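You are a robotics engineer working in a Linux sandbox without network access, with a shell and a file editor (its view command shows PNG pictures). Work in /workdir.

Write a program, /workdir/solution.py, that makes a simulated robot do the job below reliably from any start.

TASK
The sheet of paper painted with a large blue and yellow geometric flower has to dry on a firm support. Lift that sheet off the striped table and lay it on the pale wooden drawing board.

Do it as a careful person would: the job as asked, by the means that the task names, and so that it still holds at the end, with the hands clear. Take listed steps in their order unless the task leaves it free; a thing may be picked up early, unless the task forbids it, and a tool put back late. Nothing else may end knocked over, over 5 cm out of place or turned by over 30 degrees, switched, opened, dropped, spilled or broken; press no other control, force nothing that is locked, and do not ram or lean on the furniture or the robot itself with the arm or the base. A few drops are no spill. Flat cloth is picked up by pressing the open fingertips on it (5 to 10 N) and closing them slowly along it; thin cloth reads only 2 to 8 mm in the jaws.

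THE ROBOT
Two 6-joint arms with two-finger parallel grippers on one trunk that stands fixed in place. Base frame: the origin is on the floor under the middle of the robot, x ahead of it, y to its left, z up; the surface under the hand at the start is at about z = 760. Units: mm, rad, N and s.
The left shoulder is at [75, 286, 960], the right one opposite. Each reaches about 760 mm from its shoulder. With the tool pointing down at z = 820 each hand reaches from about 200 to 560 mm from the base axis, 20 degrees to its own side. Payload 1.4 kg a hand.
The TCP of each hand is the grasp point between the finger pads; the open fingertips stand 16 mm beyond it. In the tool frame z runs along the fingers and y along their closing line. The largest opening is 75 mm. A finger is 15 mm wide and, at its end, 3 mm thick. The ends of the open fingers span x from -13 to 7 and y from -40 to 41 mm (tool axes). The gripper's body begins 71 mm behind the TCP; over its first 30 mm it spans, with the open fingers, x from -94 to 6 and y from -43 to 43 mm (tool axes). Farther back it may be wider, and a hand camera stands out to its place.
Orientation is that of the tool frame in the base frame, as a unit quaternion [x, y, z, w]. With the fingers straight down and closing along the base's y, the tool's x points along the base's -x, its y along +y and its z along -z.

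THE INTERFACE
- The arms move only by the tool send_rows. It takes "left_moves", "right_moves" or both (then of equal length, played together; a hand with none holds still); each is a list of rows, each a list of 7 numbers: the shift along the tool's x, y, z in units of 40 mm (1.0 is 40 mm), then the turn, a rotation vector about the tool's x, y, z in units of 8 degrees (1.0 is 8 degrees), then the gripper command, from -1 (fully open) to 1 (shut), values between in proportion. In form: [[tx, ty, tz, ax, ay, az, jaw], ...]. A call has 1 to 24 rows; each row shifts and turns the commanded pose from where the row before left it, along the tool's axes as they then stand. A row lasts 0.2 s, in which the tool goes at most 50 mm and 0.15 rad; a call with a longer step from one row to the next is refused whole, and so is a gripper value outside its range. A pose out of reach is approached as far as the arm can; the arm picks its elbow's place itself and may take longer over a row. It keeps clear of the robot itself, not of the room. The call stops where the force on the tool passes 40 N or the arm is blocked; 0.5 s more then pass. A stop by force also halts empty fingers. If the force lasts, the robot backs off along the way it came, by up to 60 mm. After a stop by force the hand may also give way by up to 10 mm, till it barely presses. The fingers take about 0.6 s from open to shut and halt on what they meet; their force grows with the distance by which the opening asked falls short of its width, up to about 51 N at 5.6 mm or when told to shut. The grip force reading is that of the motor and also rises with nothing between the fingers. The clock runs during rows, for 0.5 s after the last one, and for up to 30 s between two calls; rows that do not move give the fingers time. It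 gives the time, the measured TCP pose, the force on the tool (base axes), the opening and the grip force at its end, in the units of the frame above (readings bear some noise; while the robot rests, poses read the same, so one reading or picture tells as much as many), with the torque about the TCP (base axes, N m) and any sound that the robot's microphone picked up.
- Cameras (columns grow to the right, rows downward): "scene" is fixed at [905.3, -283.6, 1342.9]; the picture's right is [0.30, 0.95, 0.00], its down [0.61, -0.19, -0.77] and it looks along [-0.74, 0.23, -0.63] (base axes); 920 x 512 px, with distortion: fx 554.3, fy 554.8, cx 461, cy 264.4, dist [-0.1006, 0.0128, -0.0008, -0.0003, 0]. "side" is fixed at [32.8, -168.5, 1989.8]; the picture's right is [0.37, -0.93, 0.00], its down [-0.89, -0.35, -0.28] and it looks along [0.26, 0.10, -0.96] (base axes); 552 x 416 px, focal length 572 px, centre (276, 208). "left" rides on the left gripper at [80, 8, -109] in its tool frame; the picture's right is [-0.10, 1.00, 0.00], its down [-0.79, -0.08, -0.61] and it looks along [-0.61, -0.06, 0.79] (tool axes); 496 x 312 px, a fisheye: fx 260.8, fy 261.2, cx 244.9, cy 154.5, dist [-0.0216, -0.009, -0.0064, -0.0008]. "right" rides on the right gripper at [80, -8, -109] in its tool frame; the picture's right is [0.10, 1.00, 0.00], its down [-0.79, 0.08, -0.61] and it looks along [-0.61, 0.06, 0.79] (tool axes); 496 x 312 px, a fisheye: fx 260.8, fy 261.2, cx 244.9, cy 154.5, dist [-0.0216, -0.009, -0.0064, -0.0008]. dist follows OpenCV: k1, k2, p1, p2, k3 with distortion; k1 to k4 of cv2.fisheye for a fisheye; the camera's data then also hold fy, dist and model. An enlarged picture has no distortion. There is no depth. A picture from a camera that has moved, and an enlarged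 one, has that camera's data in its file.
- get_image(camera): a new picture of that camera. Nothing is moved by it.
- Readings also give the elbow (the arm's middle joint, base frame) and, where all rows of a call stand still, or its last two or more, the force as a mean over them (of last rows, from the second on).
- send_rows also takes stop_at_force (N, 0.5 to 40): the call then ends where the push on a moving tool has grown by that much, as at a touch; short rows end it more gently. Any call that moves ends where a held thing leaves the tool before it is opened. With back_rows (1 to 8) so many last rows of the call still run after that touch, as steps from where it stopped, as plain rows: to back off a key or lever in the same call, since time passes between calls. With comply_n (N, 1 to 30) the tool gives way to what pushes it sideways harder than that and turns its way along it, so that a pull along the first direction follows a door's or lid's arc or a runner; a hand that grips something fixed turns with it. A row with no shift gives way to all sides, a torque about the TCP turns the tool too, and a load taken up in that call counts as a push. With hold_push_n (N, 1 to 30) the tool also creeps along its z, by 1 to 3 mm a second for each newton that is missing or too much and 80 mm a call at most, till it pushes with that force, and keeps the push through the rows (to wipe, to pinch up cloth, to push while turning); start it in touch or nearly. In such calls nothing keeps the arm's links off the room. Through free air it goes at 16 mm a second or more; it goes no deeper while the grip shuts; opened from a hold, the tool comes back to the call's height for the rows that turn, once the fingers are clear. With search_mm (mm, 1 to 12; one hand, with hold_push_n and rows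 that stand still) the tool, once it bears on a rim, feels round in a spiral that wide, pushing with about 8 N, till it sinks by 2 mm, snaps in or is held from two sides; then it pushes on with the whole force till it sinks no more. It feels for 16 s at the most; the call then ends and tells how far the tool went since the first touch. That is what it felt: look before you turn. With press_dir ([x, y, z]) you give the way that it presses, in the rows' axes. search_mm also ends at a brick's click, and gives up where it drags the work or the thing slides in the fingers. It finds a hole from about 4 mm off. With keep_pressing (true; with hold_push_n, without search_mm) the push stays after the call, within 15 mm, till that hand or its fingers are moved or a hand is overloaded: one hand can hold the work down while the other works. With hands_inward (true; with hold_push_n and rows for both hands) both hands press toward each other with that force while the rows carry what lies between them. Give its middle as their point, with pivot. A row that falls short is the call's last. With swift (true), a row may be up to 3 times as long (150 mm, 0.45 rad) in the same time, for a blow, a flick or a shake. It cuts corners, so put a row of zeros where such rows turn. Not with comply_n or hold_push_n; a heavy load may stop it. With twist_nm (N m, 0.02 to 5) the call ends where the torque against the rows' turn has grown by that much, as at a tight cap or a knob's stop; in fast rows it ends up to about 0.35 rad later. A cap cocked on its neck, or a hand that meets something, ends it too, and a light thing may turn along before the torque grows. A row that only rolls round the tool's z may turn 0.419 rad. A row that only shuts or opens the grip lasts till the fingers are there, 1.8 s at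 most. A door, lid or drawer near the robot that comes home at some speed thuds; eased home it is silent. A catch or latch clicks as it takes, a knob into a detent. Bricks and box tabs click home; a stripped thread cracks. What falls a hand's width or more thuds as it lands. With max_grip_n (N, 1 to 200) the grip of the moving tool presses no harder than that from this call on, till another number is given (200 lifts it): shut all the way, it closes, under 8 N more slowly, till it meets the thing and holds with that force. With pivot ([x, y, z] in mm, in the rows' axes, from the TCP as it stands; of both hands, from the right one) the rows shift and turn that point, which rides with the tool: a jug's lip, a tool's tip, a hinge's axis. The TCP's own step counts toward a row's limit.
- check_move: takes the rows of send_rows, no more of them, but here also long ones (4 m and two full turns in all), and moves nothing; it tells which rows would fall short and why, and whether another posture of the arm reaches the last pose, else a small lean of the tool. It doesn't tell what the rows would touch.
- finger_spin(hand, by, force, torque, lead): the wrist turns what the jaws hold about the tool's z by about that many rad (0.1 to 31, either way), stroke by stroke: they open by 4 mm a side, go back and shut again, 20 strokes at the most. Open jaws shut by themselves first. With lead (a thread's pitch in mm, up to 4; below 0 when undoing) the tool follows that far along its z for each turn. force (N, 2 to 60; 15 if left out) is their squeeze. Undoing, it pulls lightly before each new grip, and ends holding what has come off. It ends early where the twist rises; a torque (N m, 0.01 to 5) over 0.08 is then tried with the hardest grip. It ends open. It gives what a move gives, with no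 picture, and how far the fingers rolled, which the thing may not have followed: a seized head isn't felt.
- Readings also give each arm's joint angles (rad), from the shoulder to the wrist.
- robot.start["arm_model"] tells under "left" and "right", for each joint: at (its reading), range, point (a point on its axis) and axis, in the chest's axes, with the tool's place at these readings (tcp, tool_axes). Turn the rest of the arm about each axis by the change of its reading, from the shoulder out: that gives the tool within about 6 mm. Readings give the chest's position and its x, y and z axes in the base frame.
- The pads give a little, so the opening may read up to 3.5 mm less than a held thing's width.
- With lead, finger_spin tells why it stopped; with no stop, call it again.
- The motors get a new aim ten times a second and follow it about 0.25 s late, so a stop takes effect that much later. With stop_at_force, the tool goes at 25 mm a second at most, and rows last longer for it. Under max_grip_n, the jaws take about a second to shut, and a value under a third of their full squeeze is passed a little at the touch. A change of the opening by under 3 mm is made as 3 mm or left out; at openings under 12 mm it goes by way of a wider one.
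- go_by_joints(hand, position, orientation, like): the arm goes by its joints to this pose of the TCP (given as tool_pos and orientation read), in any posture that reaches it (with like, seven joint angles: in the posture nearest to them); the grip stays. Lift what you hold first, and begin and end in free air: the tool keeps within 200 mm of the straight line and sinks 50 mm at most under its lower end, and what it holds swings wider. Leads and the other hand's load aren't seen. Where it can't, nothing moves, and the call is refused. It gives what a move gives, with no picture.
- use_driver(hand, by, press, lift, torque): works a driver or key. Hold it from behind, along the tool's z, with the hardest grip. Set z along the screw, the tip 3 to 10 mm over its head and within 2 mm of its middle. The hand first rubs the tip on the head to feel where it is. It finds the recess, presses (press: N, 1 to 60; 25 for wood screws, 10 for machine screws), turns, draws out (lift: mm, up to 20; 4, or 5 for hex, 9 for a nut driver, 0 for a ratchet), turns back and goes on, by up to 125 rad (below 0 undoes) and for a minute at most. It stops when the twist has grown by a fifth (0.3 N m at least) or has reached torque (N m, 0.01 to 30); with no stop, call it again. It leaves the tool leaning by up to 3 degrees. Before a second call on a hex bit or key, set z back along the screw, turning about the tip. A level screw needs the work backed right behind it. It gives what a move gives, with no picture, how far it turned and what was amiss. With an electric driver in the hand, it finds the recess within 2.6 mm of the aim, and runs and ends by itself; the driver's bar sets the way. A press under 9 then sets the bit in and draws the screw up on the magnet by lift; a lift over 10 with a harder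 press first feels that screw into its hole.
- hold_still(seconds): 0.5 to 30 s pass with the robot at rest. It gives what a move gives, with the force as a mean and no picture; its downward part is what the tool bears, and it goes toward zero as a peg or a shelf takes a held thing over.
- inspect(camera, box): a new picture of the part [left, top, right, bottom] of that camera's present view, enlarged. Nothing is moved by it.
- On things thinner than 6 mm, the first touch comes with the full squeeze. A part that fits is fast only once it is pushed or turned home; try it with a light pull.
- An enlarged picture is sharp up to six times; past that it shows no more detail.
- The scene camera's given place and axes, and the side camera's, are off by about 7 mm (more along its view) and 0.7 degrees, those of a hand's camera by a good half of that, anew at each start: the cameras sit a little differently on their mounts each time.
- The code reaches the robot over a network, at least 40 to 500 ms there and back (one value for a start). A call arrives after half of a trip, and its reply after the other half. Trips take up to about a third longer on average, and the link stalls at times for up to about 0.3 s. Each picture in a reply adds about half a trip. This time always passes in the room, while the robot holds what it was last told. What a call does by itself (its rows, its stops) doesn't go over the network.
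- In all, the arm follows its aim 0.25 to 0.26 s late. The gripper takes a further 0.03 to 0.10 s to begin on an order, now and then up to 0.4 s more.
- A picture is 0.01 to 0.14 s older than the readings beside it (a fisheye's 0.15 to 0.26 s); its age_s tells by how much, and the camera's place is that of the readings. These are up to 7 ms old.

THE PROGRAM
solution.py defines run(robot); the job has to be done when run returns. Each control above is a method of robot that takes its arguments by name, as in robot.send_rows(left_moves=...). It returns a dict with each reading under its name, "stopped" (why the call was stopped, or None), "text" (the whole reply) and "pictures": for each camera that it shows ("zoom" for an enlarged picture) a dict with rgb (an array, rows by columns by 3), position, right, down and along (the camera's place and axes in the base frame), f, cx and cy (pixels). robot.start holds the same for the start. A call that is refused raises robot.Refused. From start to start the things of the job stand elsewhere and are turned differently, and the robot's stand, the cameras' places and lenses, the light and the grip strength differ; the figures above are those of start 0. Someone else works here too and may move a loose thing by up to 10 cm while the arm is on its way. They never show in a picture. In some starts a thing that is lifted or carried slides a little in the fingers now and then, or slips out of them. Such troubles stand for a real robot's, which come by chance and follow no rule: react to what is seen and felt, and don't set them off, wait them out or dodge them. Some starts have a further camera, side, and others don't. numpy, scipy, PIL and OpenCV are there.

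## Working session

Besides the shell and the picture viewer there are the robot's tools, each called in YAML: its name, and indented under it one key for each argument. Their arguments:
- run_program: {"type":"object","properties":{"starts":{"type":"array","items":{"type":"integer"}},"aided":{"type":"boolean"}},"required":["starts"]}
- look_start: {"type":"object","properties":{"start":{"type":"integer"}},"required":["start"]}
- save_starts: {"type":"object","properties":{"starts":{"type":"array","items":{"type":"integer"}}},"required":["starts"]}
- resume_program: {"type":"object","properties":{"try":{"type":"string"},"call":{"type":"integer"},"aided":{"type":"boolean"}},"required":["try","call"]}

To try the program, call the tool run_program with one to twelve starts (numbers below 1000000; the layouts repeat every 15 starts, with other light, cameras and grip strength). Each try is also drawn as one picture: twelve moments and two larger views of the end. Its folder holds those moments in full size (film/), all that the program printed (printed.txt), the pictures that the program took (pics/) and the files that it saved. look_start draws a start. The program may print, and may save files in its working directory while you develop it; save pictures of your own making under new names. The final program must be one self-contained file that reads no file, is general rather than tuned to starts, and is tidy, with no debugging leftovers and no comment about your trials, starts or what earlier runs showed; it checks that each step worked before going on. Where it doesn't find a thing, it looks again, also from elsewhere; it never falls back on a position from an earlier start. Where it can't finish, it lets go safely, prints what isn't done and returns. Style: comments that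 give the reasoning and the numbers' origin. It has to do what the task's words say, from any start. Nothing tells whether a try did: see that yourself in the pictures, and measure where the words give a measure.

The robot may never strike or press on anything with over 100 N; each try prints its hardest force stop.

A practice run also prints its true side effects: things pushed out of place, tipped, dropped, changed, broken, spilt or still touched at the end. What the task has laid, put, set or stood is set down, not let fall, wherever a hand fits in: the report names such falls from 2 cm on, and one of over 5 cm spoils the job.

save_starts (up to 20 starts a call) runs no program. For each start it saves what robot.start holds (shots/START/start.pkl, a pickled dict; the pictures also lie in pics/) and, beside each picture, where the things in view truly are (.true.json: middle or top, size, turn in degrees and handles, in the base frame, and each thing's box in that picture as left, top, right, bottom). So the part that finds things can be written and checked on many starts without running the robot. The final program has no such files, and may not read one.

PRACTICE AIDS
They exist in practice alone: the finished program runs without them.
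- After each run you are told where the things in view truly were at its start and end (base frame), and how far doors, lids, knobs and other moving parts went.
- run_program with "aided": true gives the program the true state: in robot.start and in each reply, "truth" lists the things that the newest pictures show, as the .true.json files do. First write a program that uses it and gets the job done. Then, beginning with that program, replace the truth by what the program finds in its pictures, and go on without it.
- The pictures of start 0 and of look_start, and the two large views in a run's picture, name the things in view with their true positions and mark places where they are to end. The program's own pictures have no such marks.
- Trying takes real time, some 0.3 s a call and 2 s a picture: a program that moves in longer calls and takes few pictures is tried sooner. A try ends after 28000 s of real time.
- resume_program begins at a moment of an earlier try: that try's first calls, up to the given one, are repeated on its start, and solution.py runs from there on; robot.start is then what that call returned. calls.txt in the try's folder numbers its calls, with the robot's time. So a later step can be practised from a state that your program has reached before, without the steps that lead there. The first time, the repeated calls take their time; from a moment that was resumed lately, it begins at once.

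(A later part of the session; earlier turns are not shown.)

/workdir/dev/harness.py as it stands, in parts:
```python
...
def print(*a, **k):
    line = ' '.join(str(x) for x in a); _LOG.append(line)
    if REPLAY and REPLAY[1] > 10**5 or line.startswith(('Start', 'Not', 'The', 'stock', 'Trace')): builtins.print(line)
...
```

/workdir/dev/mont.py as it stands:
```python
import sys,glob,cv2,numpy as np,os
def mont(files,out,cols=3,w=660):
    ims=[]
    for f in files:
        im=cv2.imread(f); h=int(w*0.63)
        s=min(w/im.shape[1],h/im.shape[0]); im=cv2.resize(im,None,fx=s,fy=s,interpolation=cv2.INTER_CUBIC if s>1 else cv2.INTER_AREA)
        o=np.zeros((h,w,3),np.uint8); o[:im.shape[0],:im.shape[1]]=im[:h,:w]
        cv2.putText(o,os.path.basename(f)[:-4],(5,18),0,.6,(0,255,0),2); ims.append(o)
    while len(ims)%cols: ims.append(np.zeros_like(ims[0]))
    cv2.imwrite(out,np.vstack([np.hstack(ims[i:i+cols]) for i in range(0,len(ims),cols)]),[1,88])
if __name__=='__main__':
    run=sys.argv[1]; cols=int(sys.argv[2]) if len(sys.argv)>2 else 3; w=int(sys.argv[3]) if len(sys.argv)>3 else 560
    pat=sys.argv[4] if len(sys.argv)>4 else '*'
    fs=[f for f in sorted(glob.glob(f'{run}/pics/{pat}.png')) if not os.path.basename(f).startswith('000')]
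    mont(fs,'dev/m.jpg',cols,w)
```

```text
truly, at the start (base frame, mm): flower painting middle [643.0, -70.0, 761.0], its own corners [[564.0, 12.0, 762.0], [575.0, -157.0, 763.0], [720.0, -150.0, 762.0], [714.0, 15.0, 762.0]], 0% lying open; drawing board middle [375.0, 212.0, 763.0], turned 90.0 degrees; brush drawer middle [396.0, 290.0, 648.0], slid to 0.0 (shut 0.0, open 300.0); blank sheet middle [575.0, 490.0, 760.0], its own corners [[495.0, 567.0, 761.0], [506.0, 402.0, 761.0], [656.0, 413.0, 761.0], [644.0, 577.0, 761.0]], 0% lying open; paper towel middle [570.0, -245.0, 760.0], its own corners [[517.0, -164.0, 761.0], [490.0, -301.0, 760.0], [623.0, -327.0, 760.0], [649.0, -189.0, 761.0]], 0% lying open; kneaded eraser middle [764.0, 108.0, 766.0]; mixing flap middle [590.0, -315.0, 772.0], turned to 180.0 degrees (shut 0.0, open 180.0)
truly, at the end (base frame, mm): flower painting middle [649.0, -73.0, 761.0], its own corners [[570.0, 9.0, 762.0], [580.0, -160.0, 763.0], [725.0, -154.0, 762.0], [720.0, 11.0, 762.0]], 0% lying open; drawing board middle [375.0, 212.0, 763.0], turned 90.0 degrees; brush drawer middle [396.0, 290.0, 648.0], slid to 0.0 (shut 0.0, open 300.0); paper towel middle [570.0, -245.0, 760.0], its own corners [[517.0, -164.0, 761.0], [490.0, -301.0, 760.0], [623.0, -327.0, 760.0], [649.0, -189.0, 761.0]], 0% lying open; blank sheet middle [575.0, 490.0, 760.0], its own corners [[495.0, 567.0, 761.0], [506.0, 402.0, 761.0], [656.0, 413.0, 761.0], [644.0, 577.0, 761.0]], 0% lying open; mixing flap middle [590.0, -315.0, 772.0], turned to 180.0 degrees (shut 0.0, open 180.0); mixing dish middle [545.0, -510.0, 767.0], turned -87.0 degrees; tube drawer middle [396.0, -490.0, 648.0], slid to 0.0 (shut 0.0, open 300.0); copper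 pan middle [661.0, -241.0, 767.0], turned -90.0 degrees; deep gold pan middle [661.0, -257.0, 767.0], turned -90.0 degrees; bronze pan middle [661.0, -225.0, 767.0], turned -90.0 degrees; pearl pink pan middle [661.0, -273.0, 767.0], turned -90.0 degrees; pale gold pan middle [661.0, -289.0, 767.0], turned -90.0 degrees; bright gold pan middle [661.0, -305.0, 767.0], turned -90.0 degrees
truly, parts that move: brush drawer slides from 0 (shut) to 300 (open) mm: 0 at the start, 0 to 0 on the way, 0 at the end; mixing flap turns from 0 (shut) to 180 (open) degrees: 180 at the start, 180 to 180 on the way, 180 at the end; tube drawer slides from 0 (shut) to 300 (open) mm: 0 at the start, 0 to 0 on the way, 0 at the end
stock [625.6 -77.4 761. ] [363.5 207.  766. ] -205.94193068531138
Starting over: the corner is not where it was
stock [633.6 -87.6 761. ] [366.3 201.4 766. ] -211.03220169001116
Starting over: the painting lies where no corner can be taken
stock [633.6 -88.2 761. ] [365.8 201.7 766. ] -210.80368748127785
Starting over: the painting lies where no corner can be taken
stock [633.1 -87.4 761. ] [366.3 201.4 766. ] -210.37676450950414
Starting over: the painting lies where no corner can be taken
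stock [633.5 -87.9 761. ] [366.2 200.8 766. ] -210.42321100036202
Starting over: the painting lies where no corner can be taken
stock [633.8 -87.9 761. ] [366.4 200.8 766. ] -210.98917064198366
Starting over: the painting lies where no corner can be taken
stock [633.8 -88.1 761. ] [372.1 194.9 766. ] -202.6154743950571
Starting over: the painting lies where no corner can be taken
stock [633.9 -88.  761. ] [365.9 201.6 766. ] -211.62996931643386
Starting over: the painting lies where no corner can be taken
stock [633.6 -88.6 761. ] [366.5 200.8 766. ] -210.33991583558645
Not done: the painting does not lie well on the board

start 6: the program ran to its end; ended at 58 s after 58 calls; force stops 0; side effects: none; picture: runs/020_start6/film.png
truly, at the start (base frame, mm): flower painting middle [593.0, -70.0, 761.0], its own corners [[514.0, 12.0, 762.0], [525.0, -156.0, 763.0], [670.0, -150.0, 762.0], [664.0, 15.0, 762.0]], 0% lying open; drawing board middle [338.0, 184.0, 763.0], turned 4.0 degrees; paper towel middle [520.0, -245.0, 760.0], its own corners [[467.0, -164.0, 761.0], [440.0, -301.0, 760.0], [573.0, -327.0, 760.0], [599.0, -189.0, 761.0]], 0% lying open; mixing flap middle [540.0, -315.0, 772.0], turned to 180.0 degrees (shut 0.0, open 180.0); bronze pan middle [611.0, -225.0, 767.0], turned -90.0 degrees; copper pan middle [611.0, -241.0, 767.0], turned -90.0 degrees; deep gold pan middle [611.0, -257.0, 767.0], turned -90.0 degrees; olive pan middle [633.0, -225.0, 767.0], turned -90.0 degrees; pearl pink pan middle [611.0, -273.0, 767.0], turned -90.0 degrees; blank sheet middle [525.0, 490.0, 760.0], its own corners [[444.0, 567.0, 761.0], [456.0, 402.0, 761.0], [606.0, 413.0, 761.0], [594.0, 578.0, 761.0]], 0% lying open; sap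 green pan middle [633.0, -241.0, 767.0], turned -90.0 degrees; pale gold pan middle [611.0, -289.0, 767.0], turned -90.0 degrees; forest green pan middle [633.0, -257.0, 767.0], turned -90.0 degrees; bright gold pan middle [611.0, -305.0, 767.0], turned -90.0 degrees; indigo pan middle [633.0, -273.0, 767.0], turned -90.0 degrees; black pan middle [662.0, -225.0, 767.0], turned -90.0 degrees
truly, at the end (base frame, mm): flower painting middle [339.0, 169.0, 767.0], its own corners [[247.0, 103.0, 768.0], [416.0, 90.0, 769.0], [430.0, 234.0, 768.0], [265.0, 252.0, 768.0]], 0% lying open; drawing board middle [338.0, 184.0, 763.0], turned 4.0 degrees; paper towel middle [518.0, -246.0, 760.0], its own corners [[463.0, -166.0, 761.0], [441.0, -304.0, 760.0], [574.0, -326.0, 760.0], [596.0, -188.0, 761.0]], 0% lying open; mixing flap middle [540.0, -315.0, 772.0], turned to 180.0 degrees (shut 0.0, open 180.0); blank sheet middle [525.0, 490.0, 760.0], its own corners [[444.0, 567.0, 761.0], [456.0, 402.0, 761.0], [606.0, 413.0, 761.0], [594.0, 578.0, 761.0]], 0% lying open; deep gold pan middle [611.0, -257.0, 767.0], turned -90.0 degrees; pearl pink pan middle [611.0, -273.0, 767.0], turned -90.0 degrees; copper pan middle [611.0, -241.0, 767.0], turned -90.0 degrees; pale gold pan middle [611.0, -289.0, 767.0], turned -90.0 degrees; bronze pan middle [611.0, -225.0, 767.0], turned -90.0 degrees; bright gold pan middle [611.0, -305.0, 767.0], turned -90.0 degrees; mixing dish middle [495.0, -510.0, 767.0], turned -87.0 degrees; silver pan middle [611.0, -321.0, 767.0], turned -90.0 degrees; pearl blue pan middle [610.0, -337.0, 767.0], turned -90.0 degrees; pearl green pan middle [610.0, -353.0, 767.0], turned -90.0 degrees; forest green pan middle [633.0, -257.0,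 767.0], turned -90.0 degrees
truly, parts that move: mixing flap turns from 0 (shut) to 180 (open) degrees: 180 at the start, 180 to 180 on the way, 180 at the end
stock [591.  -57.8 761. ] [338.9 183.4 766. ] -208.56049568992415
stock [342.9 163.9 767. ] [352.7 181.3 766. ] 31.30295124635812
The painting lies on the drawing board.

start 8: the program ran to its end; ended at 109 s after 88 calls; force stops 0; side effects: none; picture: runs/020_start8/film.png
truly, at the start (base frame, mm): flower painting middle [593.0, -70.0, 761.0], its own corners [[514.0, 12.0, 762.0], [525.0, -157.0, 763.0], [670.0, -150.0, 762.0], [664.0, 15.0, 762.0]], 0% lying open; drawing board middle [285.0, 182.0, 763.0], turned 86.0 degrees; paper towel middle [520.0, -245.0, 760.0], its own corners [[467.0, -164.0, 761.0], [440.0, -301.0, 760.0], [573.0, -327.0, 760.0], [599.0, -189.0, 761.0]], 0% lying open; blank sheet middle [525.0, 490.0, 760.0], its own corners [[445.0, 567.0, 761.0], [456.0, 402.0, 761.0], [606.0, 413.0, 761.0], [594.0, 577.0, 761.0]], 0% lying open; mixing flap middle [540.0, -315.0, 772.0], turned to 180.0 degrees (shut 0.0, open 180.0); bronze pan middle [611.0, -225.0, 767.0], turned -90.0 degrees; copper pan middle [611.0, -241.0, 767.0], turned -90.0 degrees; deep gold pan middle [611.0, -257.0, 767.0], turned -90.0 degrees; kneaded eraser middle [714.0, 108.0, 766.0]; olive pan middle [633.0, -225.0, 767.0], turned -90.0 degrees; pearl pink pan middle [611.0, -273.0, 767.0], turned -90.0 degrees; sap green pan middle [633.0, -241.0, 767.0], turned -90.0 degrees; round brush middle [750.0, 244.0, 764.0], turned -2.0 degrees; pale gold pan middle [611.0, -289.0, 767.0], turned -90.0 degrees; forest green pan middle [633.0, -257.0, 767.0], turned -90.0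 degrees
truly, at the end (base frame, mm): flower painting middle [288.0, 181.0, 767.0], its own corners [[193.0, 118.0, 768.0], [361.0, 99.0, 769.0], [381.0, 243.0, 768.0], [217.0, 266.0, 768.0]], 0% lying open; drawing board middle [285.0, 182.0, 763.0], turned 86.0 degrees; paper towel middle [520.0, -245.0, 760.0], its own corners [[467.0, -164.0, 761.0], [440.0, -301.0, 760.0], [573.0, -327.0, 760.0], [599.0, -189.0, 761.0]], 0% lying open; mixing flap middle [540.0, -315.0, 772.0], turned to 180.0 degrees (shut 0.0, open 180.0); blank sheet middle [525.0, 490.0, 760.0], its own corners [[445.0, 567.0, 761.0], [456.0, 402.0, 761.0], [606.0, 413.0, 761.0], [594.0, 577.0, 761.0]], 0% lying open; deep gold pan middle [611.0, -257.0, 767.0], turned -90.0 degrees; pearl pink pan middle [611.0, -273.0, 767.0], turned -90.0 degrees; copper pan middle [611.0, -241.0, 767.0], turned -90.0 degrees; pale gold pan middle [611.0, -289.0, 767.0], turned -90.0 degrees; bronze pan middle [611.0, -225.0, 767.0], turned -90.0 degrees; bright gold pan middle [611.0, -305.0, 767.0], turned -90.0 degrees; silver pan middle [610.0, -321.0, 767.0], turned -90.0 degrees; pearl blue pan middle [610.0, -337.0, 767.0], turned -90.0 degrees; mixing dish middle [495.0, -510.0, 767.0], turned -87.0 degrees; pearl green pan middle [610.0, -353.0, 767.0], turned -90.0 degrees; forest green pan middle [633.0, -257.0, 767.0], turned -90.0 degrees
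truly, parts that move: mixing flap turns from 0 (shut) to 180 (open) degrees: 180 at the start, 180 to 180 on the way, 180 at the end
stock [583.4 -64.3 761. ] [282.6 183.4 766. ] -264.6587160927799
Starting over: the corner does not meet the pad
stock [593.6 -77.3 761. ] [284.5 182.6 766. ] -266.5667343870507
stock [285.1 182.  767. ] [282.7 182.7 766. ] 44.953127363033715
The painting lies on the drawing board.

start 9: the program ran to its end; ended at 74 s after 50 calls; force stops 0; side effects: none; picture: runs/020_start9/film.png
truly, at the start (base frame, mm): flower painting middle [593.0, -70.0, 761.0], its own corners [[514.0, 12.0, 762.0], [525.0, -157.0, 763.0], [670.0, -150.0, 762.0], [664.0, 15.0, 762.0]], 0% lying open; drawing board middle [339.0, 161.0, 763.0], turned 99.0 degrees; paper towel middle [520.0, -245.0, 760.0], its own corners [[467.0, -164.0, 761.0], [440.0, -301.0, 760.0], [573.0, -327.0, 760.0], [599.0, -189.0, 761.0]], 0% lying open; mixing flap middle [540.0, -315.0, 772.0], turned to 180.0 degrees (shut 0.0, open 180.0); bronze pan middle [611.0, -225.0, 767.0], turned -90.0 degrees; copper pan middle [611.0, -241.0, 767.0], turned -90.0 degrees; deep gold pan middle [611.0, -257.0, 767.0], turned -90.0 degrees; pearl pink pan middle [611.0, -273.0, 767.0], turned -90.0 degrees; olive pan middle [633.0, -225.0, 767.0], turned -90.0 degrees; pale gold pan middle [611.0, -289.0, 767.0], turned -90.0 degrees; sap green pan middle [633.0, -241.0, 767.0], turned -90.0 degrees; forest green pan middle [633.0, -257.0, 767.0], turned -90.0 degrees; bright gold pan middle [611.0, -305.0, 767.0], turned -90.0 degrees; indigo pan middle [633.0, -273.0, 767.0], turned -90.0 degrees; silver pan middle [610.0, -321.0, 767.0], turned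 -90.0 degrees; viridian pan middle [633.0, -289.0, 767.0], turned -90.0 degrees
truly, at the end (base frame, mm): flower painting middle [338.0, 137.0, 767.0], its own corners [[245.0, 71.0, 768.0], [414.0, 58.0, 769.0], [428.0, 202.0, 768.0], [264.0, 220.0, 768.0]], 0% lying open; drawing board middle [339.0, 161.0, 763.0], turned 99.0 degrees; paper towel middle [520.0, -245.0, 760.0], its own corners [[467.0, -164.0, 761.0], [440.0, -301.0, 760.0], [573.0, -327.0, 760.0], [599.0, -189.0, 761.0]], 0% lying open; mixing flap middle [540.0, -315.0, 772.0], turned to 180.0 degrees (shut 0.0, open 180.0); blank sheet middle [525.0, 490.0, 760.0], its own corners [[445.0, 567.0, 761.0], [456.0, 402.0, 761.0], [606.0, 413.0, 761.0], [594.0, 577.0, 761.0]], 0% lying open; deep gold pan middle [611.0, -257.0, 767.0], turned -90.0 degrees; pearl pink pan middle [611.0, -273.0, 767.0], turned -90.0 degrees; copper pan middle [611.0, -241.0, 767.0], turned -90.0 degrees; pale gold pan middle [611.0, -289.0, 767.0], turned -90.0 degrees; bronze pan middle [611.0, -225.0, 767.0], turned -90.0 degrees; bright gold pan middle [611.0, -305.0, 767.0], turned -90.0 degrees; silver pan middle [610.0, -321.0, 767.0], turned -90.0 degrees; mixing dish middle [495.0, -510.0, 767.0], turned -87.0 degrees; pearl blue pan middle [610.0, -337.0, 767.0], turned -90.0 degrees; pearl green pan middle [610.0, -353.0, 767.0], turned -90.0 degrees; forest green pan middle [633.0, -257.0, 767.0], turned -90.0 degrees
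truly, parts that move: mixing flap turns from 0 (shut) to 180 (open) degrees: 180 at the start, 180 to 180 on the way, 180 at the end
stock [584.7 -75.  761. ] [335.  162.2 766. ] -181.92567049380716
stock [331.1 138.6 767. ] [334.4 161.1 766. ] 30.042024837736562
The painting lies on the drawing board.

start 10: the program ran to its end; ended at 64 s after 51 calls; force stops 0; side effects: none; picture: runs/020_start10/film.png
truly, at the start (base frame, mm): flower painting middle [593.0, -120.0, 761.0], its own corners [[514.0, -38.0, 762.0], [525.0, -207.0, 763.0], [670.0, -200.0, 762.0], [664.0, -35.0, 762.0]], 0% lying open; drawing board middle [338.0, 162.0, 763.0], turned -1.0 degrees; blank sheet middle [525.0, 440.0, 760.0], its own corners [[445.0, 517.0, 761.0], [456.0, 352.0, 761.0], [606.0, 363.0, 761.0], [594.0, 527.0, 761.0]], 0% lying open; paper towel middle [520.0, -295.0, 760.0], its own corners [[467.0, -214.0, 761.0], [440.0, -351.0, 760.0], [573.0, -377.0, 760.0], [599.0, -239.0, 761.0]], 0% lying open; sketching pencil middle [740.0, 303.0, 764.0], turned 4.0 degrees; round brush middle [750.0, 194.0, 764.0], turned -2.0 degrees; mop brush middle [750.0, 237.0, 766.0], turned 3.0 degrees; kneaded eraser middle [714.0, 58.0, 766.0]; mixing flap middle [540.0, -365.0, 772.0], turned to 180.0 degrees (shut 0.0, open 180.0); bronze pan middle [611.0, -275.0, 767.0], turned -90.0 degrees; copper pan middle [611.0, -291.0, 767.0], turned -90.0 degrees; pencil sketch middle [710.0, 450.0, 760.0], its own corners [[644.0, 540.0, 761.0], [627.0, 376.0, 761.0], [776.0, 360.0, 761.0], [793.0, 524.0, 761.0]], 0% lying open; deep gold pan middle [611.0, -307.0, 767.0], turned -90.0 degrees; olive pan middle [633.0, -275.0, 767.0], turned -90.0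 degrees; pearl pink pan middle [611.0, -323.0, 767.0], turned -90.0 degrees; sap green pan middle [633.0, -291.0, 767.0], turned -90.0 degrees
truly, at the end (base frame, mm): flower painting middle [340.0, 148.0, 767.0], its own corners [[245.0, 85.0, 768.0], [413.0, 66.0, 769.0], [432.0, 210.0, 768.0], [268.0, 233.0, 768.0]], 0% lying open; drawing board middle [338.0, 162.0, 763.0], turned -1.0 degrees; paper towel middle [520.0, -295.0, 760.0], its own corners [[467.0, -214.0, 761.0], [440.0, -351.0, 760.0], [573.0, -377.0, 760.0], [599.0, -239.0, 761.0]], 0% lying open; blank sheet middle [525.0, 440.0, 760.0], its own corners [[445.0, 517.0, 761.0], [456.0, 352.0, 761.0], [606.0, 363.0, 761.0], [594.0, 527.0, 761.0]], 0% lying open; mixing flap middle [540.0, -365.0, 772.0], turned to 180.0 degrees (shut 0.0, open 180.0); bronze pan middle [611.0, -275.0, 767.0], turned -90.0 degrees; copper pan middle [611.0, -291.0, 767.0], turned -90.0 degrees; deep gold pan middle [611.0, -307.0, 767.0], turned -90.0 degrees; pearl pink pan middle [611.0, -323.0, 767.0], turned -90.0 degrees; pale gold pan middle [611.0, -339.0, 767.0], turned -90.0 degrees; bright gold pan middle [611.0, -355.0, 767.0], turned -90.0 degrees; silver pan middle [610.0, -371.0, 767.0], turned -90.0 degrees; olive pan middle [633.0, -275.0, 767.0], turned -90.0 degrees; sap green pan middle [633.0, -291.0, 767.0], turned -90.0 degrees; pearl blue pan middle [610.0, -387.0, 767.0], turned -90.0 degrees; forest green pan middle [633.0, -307.0, 767.0], turned -90.0 degrees
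truly, parts that move: mixing flap turns from 0 (shut) to 180 (open) degrees: 180 at the start, 180 to 180 on the way, 180 at the end
stock [ 582.5 -119.8  761. ] [340.3 162.2 766. ] -227.4622165204491
stock [339.6 153.5 767. ] [338.2 160.6 766. ] 45.371440090891014
The painting lies on the drawing board.

start 11: the program ran to its end; ended at 59 s after 52 calls; force stops 0; side effects: none; picture: runs/020_start11/film.png
truly, at the start (base frame, mm): flower painting middle [643.0, -70.0, 761.0], its own corners [[564.0, 12.0, 762.0], [575.0, -157.0, 763.0], [720.0, -150.0, 762.0], [714.0, 15.0, 762.0]], 0% lying open; drawing board middle [363.0, 99.0, 763.0], turned -67.0 degrees; paper towel middle [570.0, -245.0, 760.0], its own corners [[517.0, -164.0, 761.0], [490.0, -301.0, 760.0], [623.0, -327.0, 760.0], [649.0, -189.0, 761.0]], 0% lying open; mixing flap middle [590.0, -315.0, 772.0], turned to 180.0 degrees (shut 0.0, open 180.0); bronze pan middle [661.0, -225.0, 767.0], turned -90.0 degrees; copper pan middle [661.0, -241.0, 767.0], turned -90.0 degrees; deep gold pan middle [661.0, -257.0, 767.0], turned -90.0 degrees; pearl pink pan middle [661.0, -273.0, 767.0], turned -90.0 degrees; pale gold pan middle [661.0, -289.0, 767.0], turned -90.0 degrees; olive pan middle [683.0, -225.0, 767.0], turned -90.0 degrees; bright gold pan middle [661.0, -305.0, 767.0], turned -90.0 degrees; sap green pan middle [683.0, -241.0, 767.0], turned -90.0 degrees; forest green pan middle [683.0, -257.0, 767.0], turned -90.0 degrees; silver pan middle [660.0, -321.0, 767.0], turned -90.0 degrees; indigo pan middle [683.0, -273.0, 767.0], turned -90.0 degrees; pearl blue pan middle [660.0, -337.0, 767.0], turned -90.0 degrees
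truly, at the end (base frame, mm): flower painting middle [342.0, 103.0, 767.0], its own corners [[243.0, 159.0, 768.0], [302.0, 0.0, 769.0], [439.0, 48.0, 768.0], [386.0, 205.0, 768.0]], 0% lying open; drawing board middle [362.0, 99.0, 763.0], turned -67.0 degrees; paper towel middle [570.0, -245.0, 760.0], its own corners [[517.0, -164.0, 761.0], [490.0, -301.0, 760.0], [623.0, -327.0, 760.0], [649.0, -189.0, 761.0]], 0% lying open; mixing flap middle [590.0, -315.0, 772.0], turned to 180.0 degrees (shut 0.0, open 180.0); blank sheet middle [575.0, 490.0, 760.0], its own corners [[495.0, 567.0, 761.0], [506.0, 402.0, 761.0], [656.0, 413.0, 761.0], [644.0, 577.0, 761.0]], 0% lying open; mixing dish middle [545.0, -510.0, 767.0], turned -87.0 degrees; deep gold pan middle [661.0, -257.0, 767.0], turned -90.0 degrees; pearl pink pan middle [661.0, -273.0, 767.0], turned -90.0 degrees; copper pan middle [661.0, -241.0, 767.0], turned -90.0 degrees; pale gold pan middle [661.0, -289.0, 767.0], turned -90.0 degrees; bronze pan middle [661.0, -225.0, 767.0], turned -90.0 degrees; bright gold pan middle [661.0, -305.0, 767.0], turned -90.0 degrees; silver pan middle [660.0, -321.0, 767.0], turned -90.0 degrees; pearl blue pan middle [660.0, -337.0, 767.0], turned -90.0 degrees; pearl green pan middle [660.0, -353.0, 767.0], turned -90.0 degrees; forest green pan middle [683.0, -257.0, 767.0], turned -90.0 degrees
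truly, parts that move: mixing flap turns from 0 (shut) to 180 (open) degrees: 180 at the start, 180 to 180 on the way, 180 at the end
stock [633.8 -53.1 761. ] [354.3 108.6 766. ] -180.97154187875373
stock [335.7 111.2 767. ] [356.8 102.7 766. ] 39.88573289841588
The painting lies on the drawing board.

start 12: the program ran to its end; ended at 54 s after 49 calls; force stops 0; side effects: none; picture: runs/020_start12/film.png
truly, at the start (base frame, mm): flower painting middle [643.0, -70.0, 761.0], its own corners [[564.0, 12.0, 762.0], [575.0, -157.0, 763.0], [720.0, -150.0, 762.0], [714.0, 15.0, 762.0]], 0% lying open; drawing board middle [353.0, 104.0, 763.0], turned 70.0 degrees; paper towel middle [570.0, -245.0, 760.0], its own corners [[517.0, -164.0, 761.0], [490.0, -301.0, 760.0], [623.0, -327.0, 760.0], [649.0, -189.0, 761.0]], 0% lying open; mixing flap middle [590.0, -315.0, 772.0], turned to 180.0 degrees (shut 0.0, open 180.0); bronze pan middle [661.0, -225.0, 767.0], turned -90.0 degrees; copper pan middle [661.0, -241.0, 767.0], turned -90.0 degrees; deep gold pan middle [661.0, -257.0, 767.0], turned -90.0 degrees; pearl pink pan middle [661.0, -273.0, 767.0], turned -90.0 degrees; pale gold pan middle [661.0, -289.0, 767.0], turned -90.0 degrees; bright gold pan middle [661.0, -305.0, 767.0], turned -90.0 degrees; olive pan middle [683.0, -225.0, 767.0], turned -90.0 degrees; sap green pan middle [683.0, -241.0, 767.0], turned -90.0 degrees; silver pan middle [660.0, -321.0, 767.0], turned -90.0 degrees; forest green pan middle [683.0, -257.0, 767.0], turned -90.0 degrees; indigo pan middle [683.0, -273.0, 767.0], turned -90.0 degrees; pearl blue pan middle [660.0, -337.0, 767.0], turned -90.0 degrees
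truly, at the end (base frame, mm): flower painting middle [344.0, 106.0, 767.0], its own corners [[241.0, 58.0, 768.0], [405.0, 14.0, 769.0], [445.0, 154.0, 768.0], [286.0, 201.0, 768.0]], 0% lying open; drawing board middle [353.0, 104.0, 763.0], turned 70.0 degrees; paper towel middle [570.0, -245.0, 760.0], its own corners [[517.0, -164.0, 761.0], [490.0, -301.0, 760.0], [623.0, -327.0, 760.0], [649.0, -189.0, 761.0]], 0% lying open; blank sheet middle [575.0, 490.0, 760.0], its own corners [[495.0, 567.0, 761.0], [506.0, 402.0, 761.0], [656.0, 413.0, 761.0], [644.0, 577.0, 761.0]], 0% lying open; mixing flap middle [590.0, -315.0, 772.0], turned to 180.0 degrees (shut 0.0, open 180.0); mixing dish middle [545.0, -510.0, 767.0], turned -87.0 degrees; deep gold pan middle [661.0, -257.0, 767.0], turned -90.0 degrees; copper pan middle [661.0, -241.0, 767.0], turned -90.0 degrees; pearl pink pan middle [661.0, -273.0, 767.0], turned -90.0 degrees; bronze pan middle [661.0, -225.0, 767.0], turned -90.0 degrees; pale gold pan middle [661.0, -289.0, 767.0], turned -90.0 degrees; bright gold pan middle [661.0, -305.0, 767.0], turned -90.0 degrees; silver pan middle [660.0, -321.0, 767.0], turned -90.0 degrees; pearl blue pan middle [660.0, -337.0, 767.0], turned -90.0 degrees; pearl green pan middle [660.0, -353.0, 767.0], turned -90.0 degrees; forest green pan middle [683.0, -257.0, 767.0], turned -90.0 degrees
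truly, parts that move: mixing flap turns from 0 (shut) to 180 (open) degrees: 180 at the start, 180 to 180 on the way, 180 at the end
stock [638.8 -74.2 761. ] [347.6 104.5 766. ] -300.9012213355639
stock [335.6 107.6 767. ] [347.1 103.4 766. ] 33.90256761600929
The painting lies on the drawing board.

start 13: the program ran to its end; ended at 52 s after 49 calls; force stops 0; side effects: none; picture: runs/020_start13/film.png
truly, at the start (base frame, mm): flower painting middle [543.0, -70.0, 761.0], its own corners [[464.0, 12.0, 762.0], [475.0, -156.0, 763.0], [620.0, -150.0, 762.0], [614.0, 15.0, 762.0]], 0% lying open; drawing board middle [291.0, 32.0, 763.0], turned 96.0 degrees; paper towel middle [470.0, -245.0, 760.0], its own corners [[417.0, -164.0, 761.0], [390.0, -301.0, 760.0], [523.0, -327.0, 760.0], [549.0, -189.0, 761.0]], 0% lying open; mixing flap middle [490.0, -315.0, 772.0], turned to 180.0 degrees (shut 0.0, open 180.0); bronze pan middle [561.0, -225.0, 767.0], turned -90.0 degrees; copper pan middle [561.0, -241.0, 767.0], turned -90.0 degrees; deep gold pan middle [561.0, -257.0, 767.0], turned -90.0 degrees; olive pan middle [583.0, -225.0, 767.0], turned -90.0 degrees; pearl pink pan middle [561.0, -273.0, 767.0], turned -90.0 degrees; sap green pan middle [583.0, -241.0, 767.0], turned -90.0 degrees; pale gold pan middle [561.0, -289.0, 767.0], turned -90.0 degrees; forest green pan middle [583.0, -257.0, 767.0], turned -90.0 degrees; bright gold pan middle [561.0, -305.0, 767.0], turned -90.0 degrees; indigo pan middle [583.0, -273.0, 767.0], turned -90.0 degrees; black pan middle [612.0, -225.0, 767.0], turned -90.0 degrees; viridian pan middle [583.0, -289.0, 767.0], turned -90.0 degrees
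truly, at the end (base frame, mm): flower painting middle [291.0, 31.0, 767.0], its own corners [[196.0, -32.0, 768.0], [364.0, -51.0, 769.0], [383.0, 92.0, 768.0], [220.0, 116.0, 768.0]], 0% lying open; drawing board middle [291.0, 32.0, 763.0], turned 96.0 degrees; paper towel middle [470.0, -245.0, 760.0], its own corners [[416.0, -164.0, 761.0], [390.0, -302.0, 760.0], [523.0, -327.0, 760.0], [549.0, -189.0, 761.0]], 0% lying open; mixing flap middle [490.0, -315.0, 772.0], turned to 180.0 degrees (shut 0.0, open 180.0); blank sheet middle [475.0, 490.0, 760.0], its own corners [[395.0, 567.0, 761.0], [406.0, 402.0, 761.0], [556.0, 413.0, 761.0], [544.0, 577.0, 761.0]], 0% lying open; deep gold pan middle [561.0, -257.0, 767.0], turned -90.0 degrees; copper pan middle [561.0, -241.0, 767.0], turned -90.0 degrees; pearl pink pan middle [561.0, -273.0, 767.0], turned -90.0 degrees; bronze pan middle [561.0, -225.0, 767.0], turned -90.0 degrees; pale gold pan middle [561.0, -289.0, 767.0], turned -90.0 degrees; bright gold pan middle [561.0, -305.0, 767.0], turned -90.0 degrees; silver pan middle [560.0, -321.0, 767.0], turned -90.0 degrees; pearl blue pan middle [560.0, -337.0, 767.0], turned -90.0 degrees; pearl green pan middle [560.0, -353.0, 767.0], turned -90.0 degrees; forest green pan middle [583.0, -257.0, 767.0], turned -90.0 degrees; sap green pan middle [583.0, -241.0, 767.0], turned -90.0 degrees
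truly, parts that move: mixing flap turns from 0 (shut) to 180 (open) degrees: 180 at the start, 180 to 180 on the way, 180 at the end
stock [544.5 -70.6 761. ] [290.3  32.3 766. ] -185.88288006165834
stock [288.1  33.4 767. ] [291.1  32.4 766. ] 34.219653703145866
The painting lies on the drawing board.

start 14: the program ran to its end; ended at 110 s after 100 calls; force stops 0; side effects: none; picture: runs/020_start14/film.png
truly, at the start (base frame, mm): flower painting middle [593.0, -20.0, 761.0], its own corners [[514.0, 62.0, 762.0], [525.0, -106.0, 763.0], [670.0, -100.0, 762.0], [664.0, 65.0, 762.0]], 0% lying open; drawing board middle [337.0, 221.0, 763.0], turned 84.0 degrees; paper towel middle [520.0, -195.0, 760.0], its own corners [[467.0, -114.0, 761.0], [440.0, -251.0, 760.0], [573.0, -277.0, 760.0], [599.0, -139.0, 761.0]], 0% lying open; mixing flap middle [540.0, -265.0, 772.0], turned to 180.0 degrees (shut 0.0, open 180.0); bronze pan middle [611.0, -175.0, 767.0], turned -90.0 degrees; copper pan middle [611.0, -191.0, 767.0], turned -90.0 degrees; deep gold pan middle [611.0, -207.0, 767.0], turned -90.0 degrees; pearl pink pan middle [611.0, -223.0, 767.0], turned -90.0 degrees; olive pan middle [633.0, -175.0, 767.0], turned -90.0 degrees; pale gold pan middle [611.0, -239.0, 767.0], turned -90.0 degrees; sap green pan middle [633.0, -191.0, 767.0], turned -90.0 degrees; forest green pan middle [633.0, -207.0, 767.0], turned -90.0 degrees; bright gold pan middle [611.0, -255.0, 767.0], turned -90.0 degrees; indigo pan middle [633.0, -223.0, 767.0], turned -90.0 degrees; silver pan middle [611.0, -271.0, 767.0], turned -90.0 degrees; viridian pan middle [633.0, -239.0, 767.0], turned -90.0 degrees
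truly, at the end (base frame, mm): flower painting middle [334.0, 215.0, 767.0], its own corners [[231.0, 167.0, 768.0], [394.0, 123.0, 769.0], [434.0, 263.0, 768.0], [276.0, 310.0, 768.0]], 0% lying open; drawing board middle [337.0, 221.0, 763.0], turned 84.0 degrees; paper towel middle [516.0, -199.0, 760.0], its own corners [[455.0, -123.0, 761.0], [442.0, -263.0, 760.0], [577.0, -275.0, 760.0], [590.0, -136.0, 761.0]], 0% lying open; mixing flap middle [540.0, -265.0, 772.0], turned to 180.0 degrees (shut 0.0, open 180.0); blank sheet middle [525.0, 540.0, 760.0], its own corners [[444.0, 617.0, 761.0], [456.0, 452.0, 761.0], [606.0, 463.0, 761.0], [594.0, 628.0, 761.0]], 0% lying open; mixing dish middle [495.0, -460.0, 767.0], turned -87.0 degrees; bright gold pan middle [611.0, -255.0, 767.0], turned -90.0 degrees; pale gold pan middle [611.0, -239.0, 767.0], turned -90.0 degrees; silver pan middle [611.0, -271.0, 767.0], turned -90.0 degrees; pearl pink pan middle [611.0, -223.0, 767.0], turned -90.0 degrees; pearl blue pan middle [610.0, -287.0, 767.0], turned -90.0 degrees; deep gold pan middle [611.0, -207.0, 767.0], turned -90.0 degrees; pearl green pan middle [610.0, -303.0, 767.0], turned -90.0 degrees; copper pan middle [611.0, -191.0, 767.0], turned -90.0 degrees; bronze pan middle [611.0, -175.0, 767.0], turned -90.0 degrees; turquoise pan middle [633.0, -255.0, 767.0], turned -90.0 degrees
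truly, parts that move: mixing flap turns from 0 (shut) to 180 (open) degrees: 180 at the start, 180 to 180 on the way, 180 at the end
stock [591.9 -17.1 761. ] [340.1 221.4 766. ] -222.84144709953574
Starting over: the corner is not where it was
stock [596.3 -19.4 761. ] [341.3 219.1 766. ] -225.61881615875313
Starting over: the corner is not where it was
stock [593.4 -20.8 761. ] [341.6 219.2 766. ] -223.16703410208925
stock [338.3 215.6 767. ] [342.2 218.2 766. ] 36.17576123592126
The painting lies on the drawing board.
```

```bash
cd /workdir; cat > dev/lg.sh <<'E'
#!/bin/bash
# lg.sh run first last
sed -n "$2,$3p" runs/$1/log.txt | sed -E 's/TRUE (\[[^]]*\]) \[[^]]*\] (\[[^]]*\]) \[[^]]*\] (\[[^]]*\])/\1 C1 \2/; s/ open 0.0//; s/ top [0-9]+//; s/ 0.0 (inspect right|get_image)//; s/array//g; s/  +/ /g; s/\[ /[/g' | grep -vE '^\[[0-9]+\] (left|side|right) ' | cut -c1-${4:-170}
E
chmod +x dev/lg.sh; echo START0; dev/lg.sh 020_start0 4 62; echo START2; dev/lg.sh 020_start2 4 24
```

```text
START0
[1] 5.0 R [533.5 -182.8 835.8] F[-0.3 -0.2 0.1] w 49.4/0 L [528.7 -7.3 905.9] F[0. -0.5 1.7] w 16.2/0 
[2] [593 -120 761] C1 [525 -207 763]
finger [-0.5 -0.5 3.5]
[3] scene [593 -120 761] C1 [525 -207 763]
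sheet {'scene': (([599.3, -99.7]), 2, 0.87), 'right': (([602.3, -125. ]), 174, 0.9), 'side': (([581.4, -116.9]), 2, 0.6)}
[7] 10.8 L [612.7 -87. 807.1] F[-10.4 6. 2. ] w 16.2/0 
[8] 13.1 L [604.9 -81.4 767.5] F[-0.8 0.8 4.8] w 16.0/0 
[9] 14.6 L [602.3 -84.2 767. ] F[-2.2 2.7 3.6] w 15.9/0 
[10] 16.3 R [526.9 -195.5 801.8] F[5. 1.1 -0.9] w 49.4/0 
[11] [595 -125 761] C1 [525 -210 763]
corner [10.8 -12.8] height 14.7
[12] 18.4 R [536.4 -205.3 798.7] F[-5. -0.1 0.6] w 49.4/0 
[13] 20.1 R [537.1 -203.1 788.3] F[2.1 -0.2 6.5] w 49.4/0 
[14] [594 -125 761] C1 [526 -211 763]
corner [8.7 2.3] height 0.0
[15] 22.1 L [600.1 -87.6 767.2] F[-2.5 2.9 3.3] w 15.9/0 
[16] [593 -128 761] C1 [526 -215 763]
corner [6.2 -0.8] height 0.1
[17] 24.2 L [598.1 -88.5 767.1] F[4. -0.3 2.8] w 15.9/0 
[18] [592 -129 761] C1 [526 -217 763]
corner [4.6 -2.2] height 0.1
[19] 26.3 L [595.1 -87.8 767.3] F[7.7 -3.2 1.2] w 15.9/0 
[20] [590 -129 761] C1 [526 -218 763]
corner [3.4 -2.5] height 0.2
[21] 28.4 L [593.9 -87.4 766.8] F[0.7 0.5 3.9] w 15.9/0 
[22] [589 -128 761] C1 [526 -218 763]
corner [3.2 -2.5] height 0.2
[23] 30.5 L [591.4 -90. 767.3] F[5.1 -1.2 2.1] w 15.9/0 
[24] [587 -130 761] C1 [526 -222 763]
corner [1.9 -4.7] height 0.1
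[25] 33.2 R [531.8 -206.7 794. ] F[2.6 -1.3 5.1] w 49.1/0 L [588.5 -91.8 767.4] F[5.8 -1.2 2.1] w 15.9/0 
[26] [585 -132 761] C1 [526 -224 766]
corner None height 2.3
[27] 36.0 R [525.4 -209.1 798.1] F[4.3 -0.7 4.2] w 49.1/0 L [586.7 -94.9 767.1] F[-0.4 2.2 3.2] w 15.9/0 
[28] [584 -135 761] C1 [527 -229 763]
corner None height 1.7
[29] 38.7 R [518.4 -213. 799.7] F[-2.4 -2.1 9.6] w 49.1/0 L [584.9 -95.2 767.2] F[6.6 -1.9 3. ] w 15.9/0 
[30] [583 -136 761] C1 [527 -231 763]
corner None height 0.2
[31] 40.7 L [582.3 -98.8 767.7] F[7.8 -2.8 2. ] w 15.9/0 
[32] [580 -139 761] C1 [526 -235 763]
corner None height 0.0
[33] 42.8 L [577.4 -102. 767.7] F[8.8 -4. 1.2] w 15.9/0 
[34] 45.1 R [523.9 -207.1 806.9] F[0.4 -0.7 -2.1] w 14.4/0 
[35] 46.8 R [525.3 -206.6 807.8] F[-0.4 -0.4 -1.1] w 0.0/40 
Starting over: the painting is not in the jaws
[36] 48.2 L [575.8 -100.4 769. ] F[2.6 -1.1 -2.2] w 16.2/0 
[37] 50.3 L [573.5 -98.4 782.1] F[4.1 -3.8 -2.5] w 16.2/0 
[38] 51.6 L [572.8 -97.6 849.8] F[2.1 -1.1 -3.1] w 16.2/0 
[39] 53.1 R [529.8 -202.2 821.5] F[-0.5 -0.8 -5.1] w 16.1/0 
[40] 55.2 R [490.1 -216.2 838.4] F[5.4 0.7 -3.8] w 16.1/0 
[41] 56.5 R [489.8 -217.3 910.6] F[-1.6 1.6 -4. ] w 16.1/0 
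[42] 60.4 R [297.1 -257.6 991.1] F[2.6 -0.4 -0.1] w 16.1/0 L [291.2 393.6 979.6] F[4.1 0. 2.6] w 16.2/0 
[43] scene [574 -141 761] C1 [527 -241 763]
START2
[1] 4.4 R [528.2 -148.8 835.5] F[-6.1 0. -0.3] w 50.0/0 L [528.5 25.2 908.5] F[-1.2 1.1 1.9] w 15.9/0 
[2] [593 -70 761] C1 [525 -157 763]
finger [-1.2 -1.3 -1.7]
[3] scene [593 -70 761] C1 [525 -157 763]
sheet {'scene': (([593.7, -66.6]), 3, 0.97), 'right': (([598.6, -67.2]), 101, 0.94), 'left': (([594.6, -72.9]), 1, 0.6), 'side': (([585.7, -76.2]), 2, 0.71)}
[7] 7.9 L [607.8 -52.2 802.7] F[-11.7 6.4 2.4] w 15.9/0 
[8] 10.1 L [609. -46.8 773.7] F[-9.3 4.7 6.6] w 15.9/0 
[9] 11.3 L [606.8 -51. 774.5] F[7.1 -2.4 1.6] w 15.9/0 
[10] 12.7 R [529. -147.2 818.4] F[-8.5 -0.8 -0.3] w 50.0/0 
[11] [598 -74 761] C1 [532 -162 763]
corner [7.8 -6.4] height 18.5
[12] 14.2 R [534.9 -152.3 810.7] F[-8.1 -0.3 0.1] w 50.0/0 
[13] 15.6 R [533.2 -150.2 792.4] F[-5.4 0. 2.3] w 50.0/0 
[14] 17.0 R [534.5 -151.7 786.9] F[-4.1 -0.3 1.8] w 50.0/0 
[15] 18.4 R [534. -150. 782.9] F[6.8 -0.8 4.3] w 50.0/0 
Starting over: the fingertip does not meet the table
[16] 19.6 L [606.6 -49.5 776.1] F[1.1 -0.8 -1.5] w 15.9/0 
[17] 21.5 L [603.8 -47.7 789.1] F[1.7 -0.6 -2. ] w 15.9/0 
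```

```bash
cd /workdir; python3 - <<'E'
import sys,glob; sys.path.insert(0,'dev')
from mont import mont
import cv2,numpy as np
def sq(files,out,cols,w=250):
    ims=[]
    for f in files:
        im=cv2.resize(cv2.imread(f),(w,w),interpolation=cv2.INTER_AREA); cv2.putText(im,f.split('/')[1][4:]+' '+f.split('/')[-1][:3],(3,14),0,.5,(0,255,0),1); ims.append(im)
    while len(ims)%cols: ims.append(ims[0]*0)
    cv2.imwrite(out,np.vstack([np.hstack(ims[i:i+cols]) for i in range(0,len(ims),cols)]),[1,88])
open('dev/sq.py','w').write('''import sys,glob,cv2,numpy as np
# sq.py cols w run:first:last ...
cols,w=int(sys.argv[1]),int(sys.argv[2]); ims=[]
for a in sys.argv[3:]:
    r,i,j=a.split(':')
    for f in sorted(glob.glob('runs/%s/pics/*zoom.png'%r))[int(i):int(j)]:
        im=cv2.resize(cv2.imread(f),(w,w),interpolation=cv2.INTER_AREA); cv2.putText(im,r[4:]+' '+f.split('/')[-1][:3],(3,14),0,.5,(0,255,0),1); ims.append(im)
while len(ims)%cols: ims.append(ims[0]*0)
cv2.imwrite('dev/m.jpg',np.vstack([np.hstack(ims[i:i+cols]) for i in range(0,len(ims),cols)]),[1,88])
''')
E
python3 dev/sq.py 6 220 020_start0:0:12 020_start4:0:3 020_start14:0:3
```

```text
(no output)
```

View /workdir/dev/m.jpg

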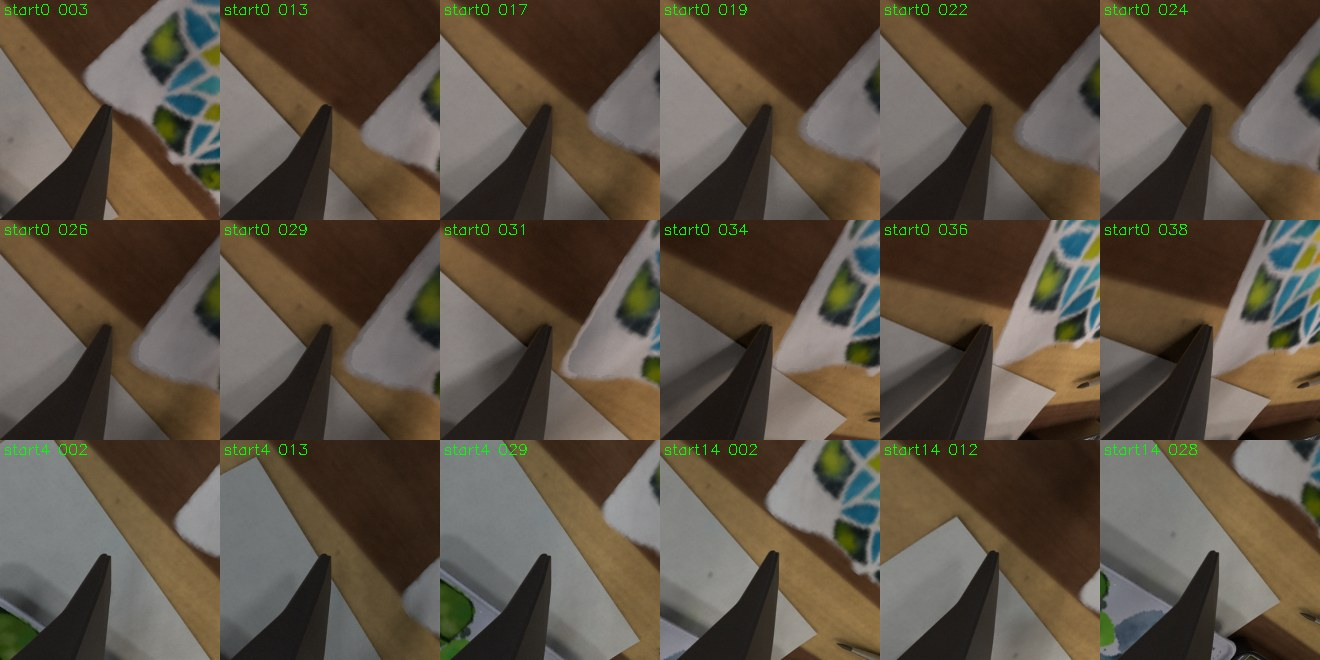

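```bash
cd /workdir; cat > dev/sc.py <<'E'
import sys,re,glob
# one line per pick attempt: hand fits, corner offsets (gap,side) and the true corner height
for d in sys.argv[1:]:
    out=[];cur='';z=''
    for l in open(d+'/log.txt'):
        m=re.search(r'TRUE \[[^]]*\] \[[^]]*\] \[([^]]*)\]',l)
        if m: z=m.group(1).split()[2][1:]
        if l.startswith('corner'):
            m=re.match(r'corner \[([^]]*)\]',l); cur+=' '+('%.0f,%.0f'%tuple(map(float,m.group(1).split())) if m else 'N')+('' if z in('62','63') else '^'+z)
        if l.startswith('Starting') or (l.startswith('stock') and cur): out.append(cur+(' X '+l[15:40].strip() if l.startswith('Start') else ' OK')); cur=''
    for o in out[:3]: print(d[5:],o)
E
python3 dev/sc.py runs/019* runs/020*
```

```text
019_start3  12,-12 4,3 3,2 2,0 1,-1 1,-1^64 1,-2^65 1,-5^67 N^69 OK
019_start5  10,-15 4,2 2,2 2,2 2,1^64 2,-3^67 2,-6^68 N^70 OK
019_start7  12,-11 4,3 8,0 7,-0 2,-1 1,-1 1,-2^64 -0,-6^68 -0,-7^67 N^70 OK
020_start0  11,-13 9,2 6,-1 5,-2 3,-2 3,-2 2,-5 N^66 N N N X the painting is not in th
020_start0  N X the corner is not where i
020_start0  N X the corner is not where i
020_start1  10,-10 6,-1 5,-1 2,0 1,1 1,0^64 1,-5^68 N^69 N^72 OK
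020_start10  12,-12 6,3 5,2 4,1 2,0 1,0 1,-0^64 0,-4^67 0,-6^68 N^72 OK
020_start11  8,-10 9,-4 6,-2 3,-0 3,-1 1,-1 1,-3^65 -0,-8^71 -0,-6^68 -2,-6^70 OK
020_start12  12,-10 4,3 4,2 2,-0 1,-0 1,-1^64 1,-5^67 N^68 N^70 OK
020_start13  7,-13 4,0 4,0 2,1 1,1 1,1 0,-3^67 -1,-7^69 N^71 OK
020_start14  N X the corner is not where i
020_start14  N X the corner is not where i
020_start14  5,4 6,6 12,-2 10,-3 5,-1 5,-1 2,-1 1,-1 -0,-2 2,-8^68 2,-8^66 N^70 OK
020_start2  8,-6 X the fingertip does not me
020_start2  8,1 X the fingertip does not me
020_start2  7,0 X the fingertip does not me
020_start4  N X the corner is not where i
020_start4  X the painting lies where n
020_start4  X the painting lies where n
020_start6  8,-9 5,8 6,-0 5,-1 3,-1 1,-2 0,-2^64 0,-4^65 -0,-7^68 N^71 OK
020_start8  24,5 8,12 8,1 8,1 10,3 7,1 15,6^61 N^61 X the corner does not meet
020_start8  9,-9 9,-4 7,-4 3,-2 1,-1 1,-2^64 1,-8^68 N^70 N^72 OK
020_start9  13,-10 6,-3 4,-3 3,-0 1,0 1,-0^64 0,-8^69 0,-8^69 N^73 OK
```

```bash
cd /workdir; dev/lg.sh 020_start8 4 40 150 | grep -v '^\[[0-9]*\] \[' ; dev/lg.sh 020_start8 4 40 | grep '^\[[0-9]*\] \[' | tr '\n' ' '; grep '^sheet' runs/020_start4/log.txt | sed -n 2p | sed 's/array//g'; grep '^sheet' runs/020_start14/log.txt | sed -n 2p| sed 's/array//g'; python3 dev/sq.py 5 220 020_start8:0:10
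```

```text
[1] 4.3 R [521.3 -143.3 835.5] F[-8.6 -1.4 0.3] w 50.3/0 L [517.5 25.4 908.6] F[3.8 -1.3 1.3] w 15.9/0 
finger [1.2 1.2 -4.7]
[3] scene [593 -70 761] C1 [525 -157 763]
sheet {'scene': (([594.1, -72.3]), 2, 0.98), 'right': (([598.8, -35.2]), 90, 0.92), 'left': (([577.3, -80.4]), 1, 0.72), 'side': (([581.3, -65.8]), 3,
[7] 8.8 L [604.2 -56.1 805.6] F[-12.1 7. 2.7] w 15.9/0 
[8] 11.0 L [601.2 -51.5 776.3] F[-4.7 1.3 7.5] w 15.7/0 
[9] 12.3 L [598.6 -55.5 777.2] F[5.7 -0.5 2.7] w 15.6/0 
[10] 13.9 R [527.2 -103.6 796.8] F[5.5 1.2 -0.3] w 50.3/0 
corner [23.9 5.1] height 17.0
[12] 15.7 R [534.5 -89. 792.6] F[-6.3 -3. 2.2] w 50.3/0 
[13] 17.2 R [535.1 -89.1 789.1] F[2.2 -0.7 9.4] w 50.4/1 
corner [8.5 12.1] height 0.0
[15] 19.0 R [520.1 -81.3 794.6] F[7.4 1.1 -2.7] w 50.3/0 
[16] 20.5 R [527.2 -80.9 789.9] F[-7.5 -1.7 4.3] w 50.4/0 
corner [7.6 0.9] height 0.0
[18] 22.3 L [598.2 -56.1 776.6] F[-6.9 6.6 5.4] w 15.6/0 
corner [7.6 0.9] height 0.1
[20] 24.0 L [598.4 -56.7 777.5] F[7.4 -0.8 3.1] w 15.6/0 
corner [10.1 3.4] height 0.1
[22] 25.8 L [598.6 -57.6 777.4] F[2. 2.3 3.7] w 15.7/0 
corner [7.4 0.7] height 0.1
[24] 27.5 L [598.6 -59.6 777.4] F[5.2 1.8 3.5] w 15.6/0 
corner [15.2 5.5] height 0.1
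[26] 29.3 L [597.9 -65.6 777.2] F[-3.5 6. 5.6] w 15.7/0 
corner None height 0.2
[2] [593 -70 761] C1 [525 -157 763] [11] [596 -73 761] C1 [525 -157 763] [14] [596 -73 761] C1 [525 -157 762] [17] [595 -73 761] C1 [521 -155 762] [19] [595 -73 761] C1 [522 -155 762] [21] [595 -73 761] C1 [521 -155 762] [23] [595 -73 761] C1 [521 -155 762] [25] [595 -75 762] C1 [520 -155 761] [27] [594 -79 764] C1 [516 -155 761] sheet {'scene': (([631.6, -90.8]), 2, 0.93), 'right': (([654. , -73.5]), 97, 0.97), 'left': (([655.9, -65.6]), 89, 0.81), 'side': (([632.2, -69.2]), 2, 0.98)}
sheet {'scene': (([598.9, -22.6]), 3, 0.98), 'right': (([565.2, -14. ]), 94, 0.74), 'left': (([602.2, -22.8]), 1, 0.65), 'side': (([587.1, -16.6]), 2, 0.92)}
```

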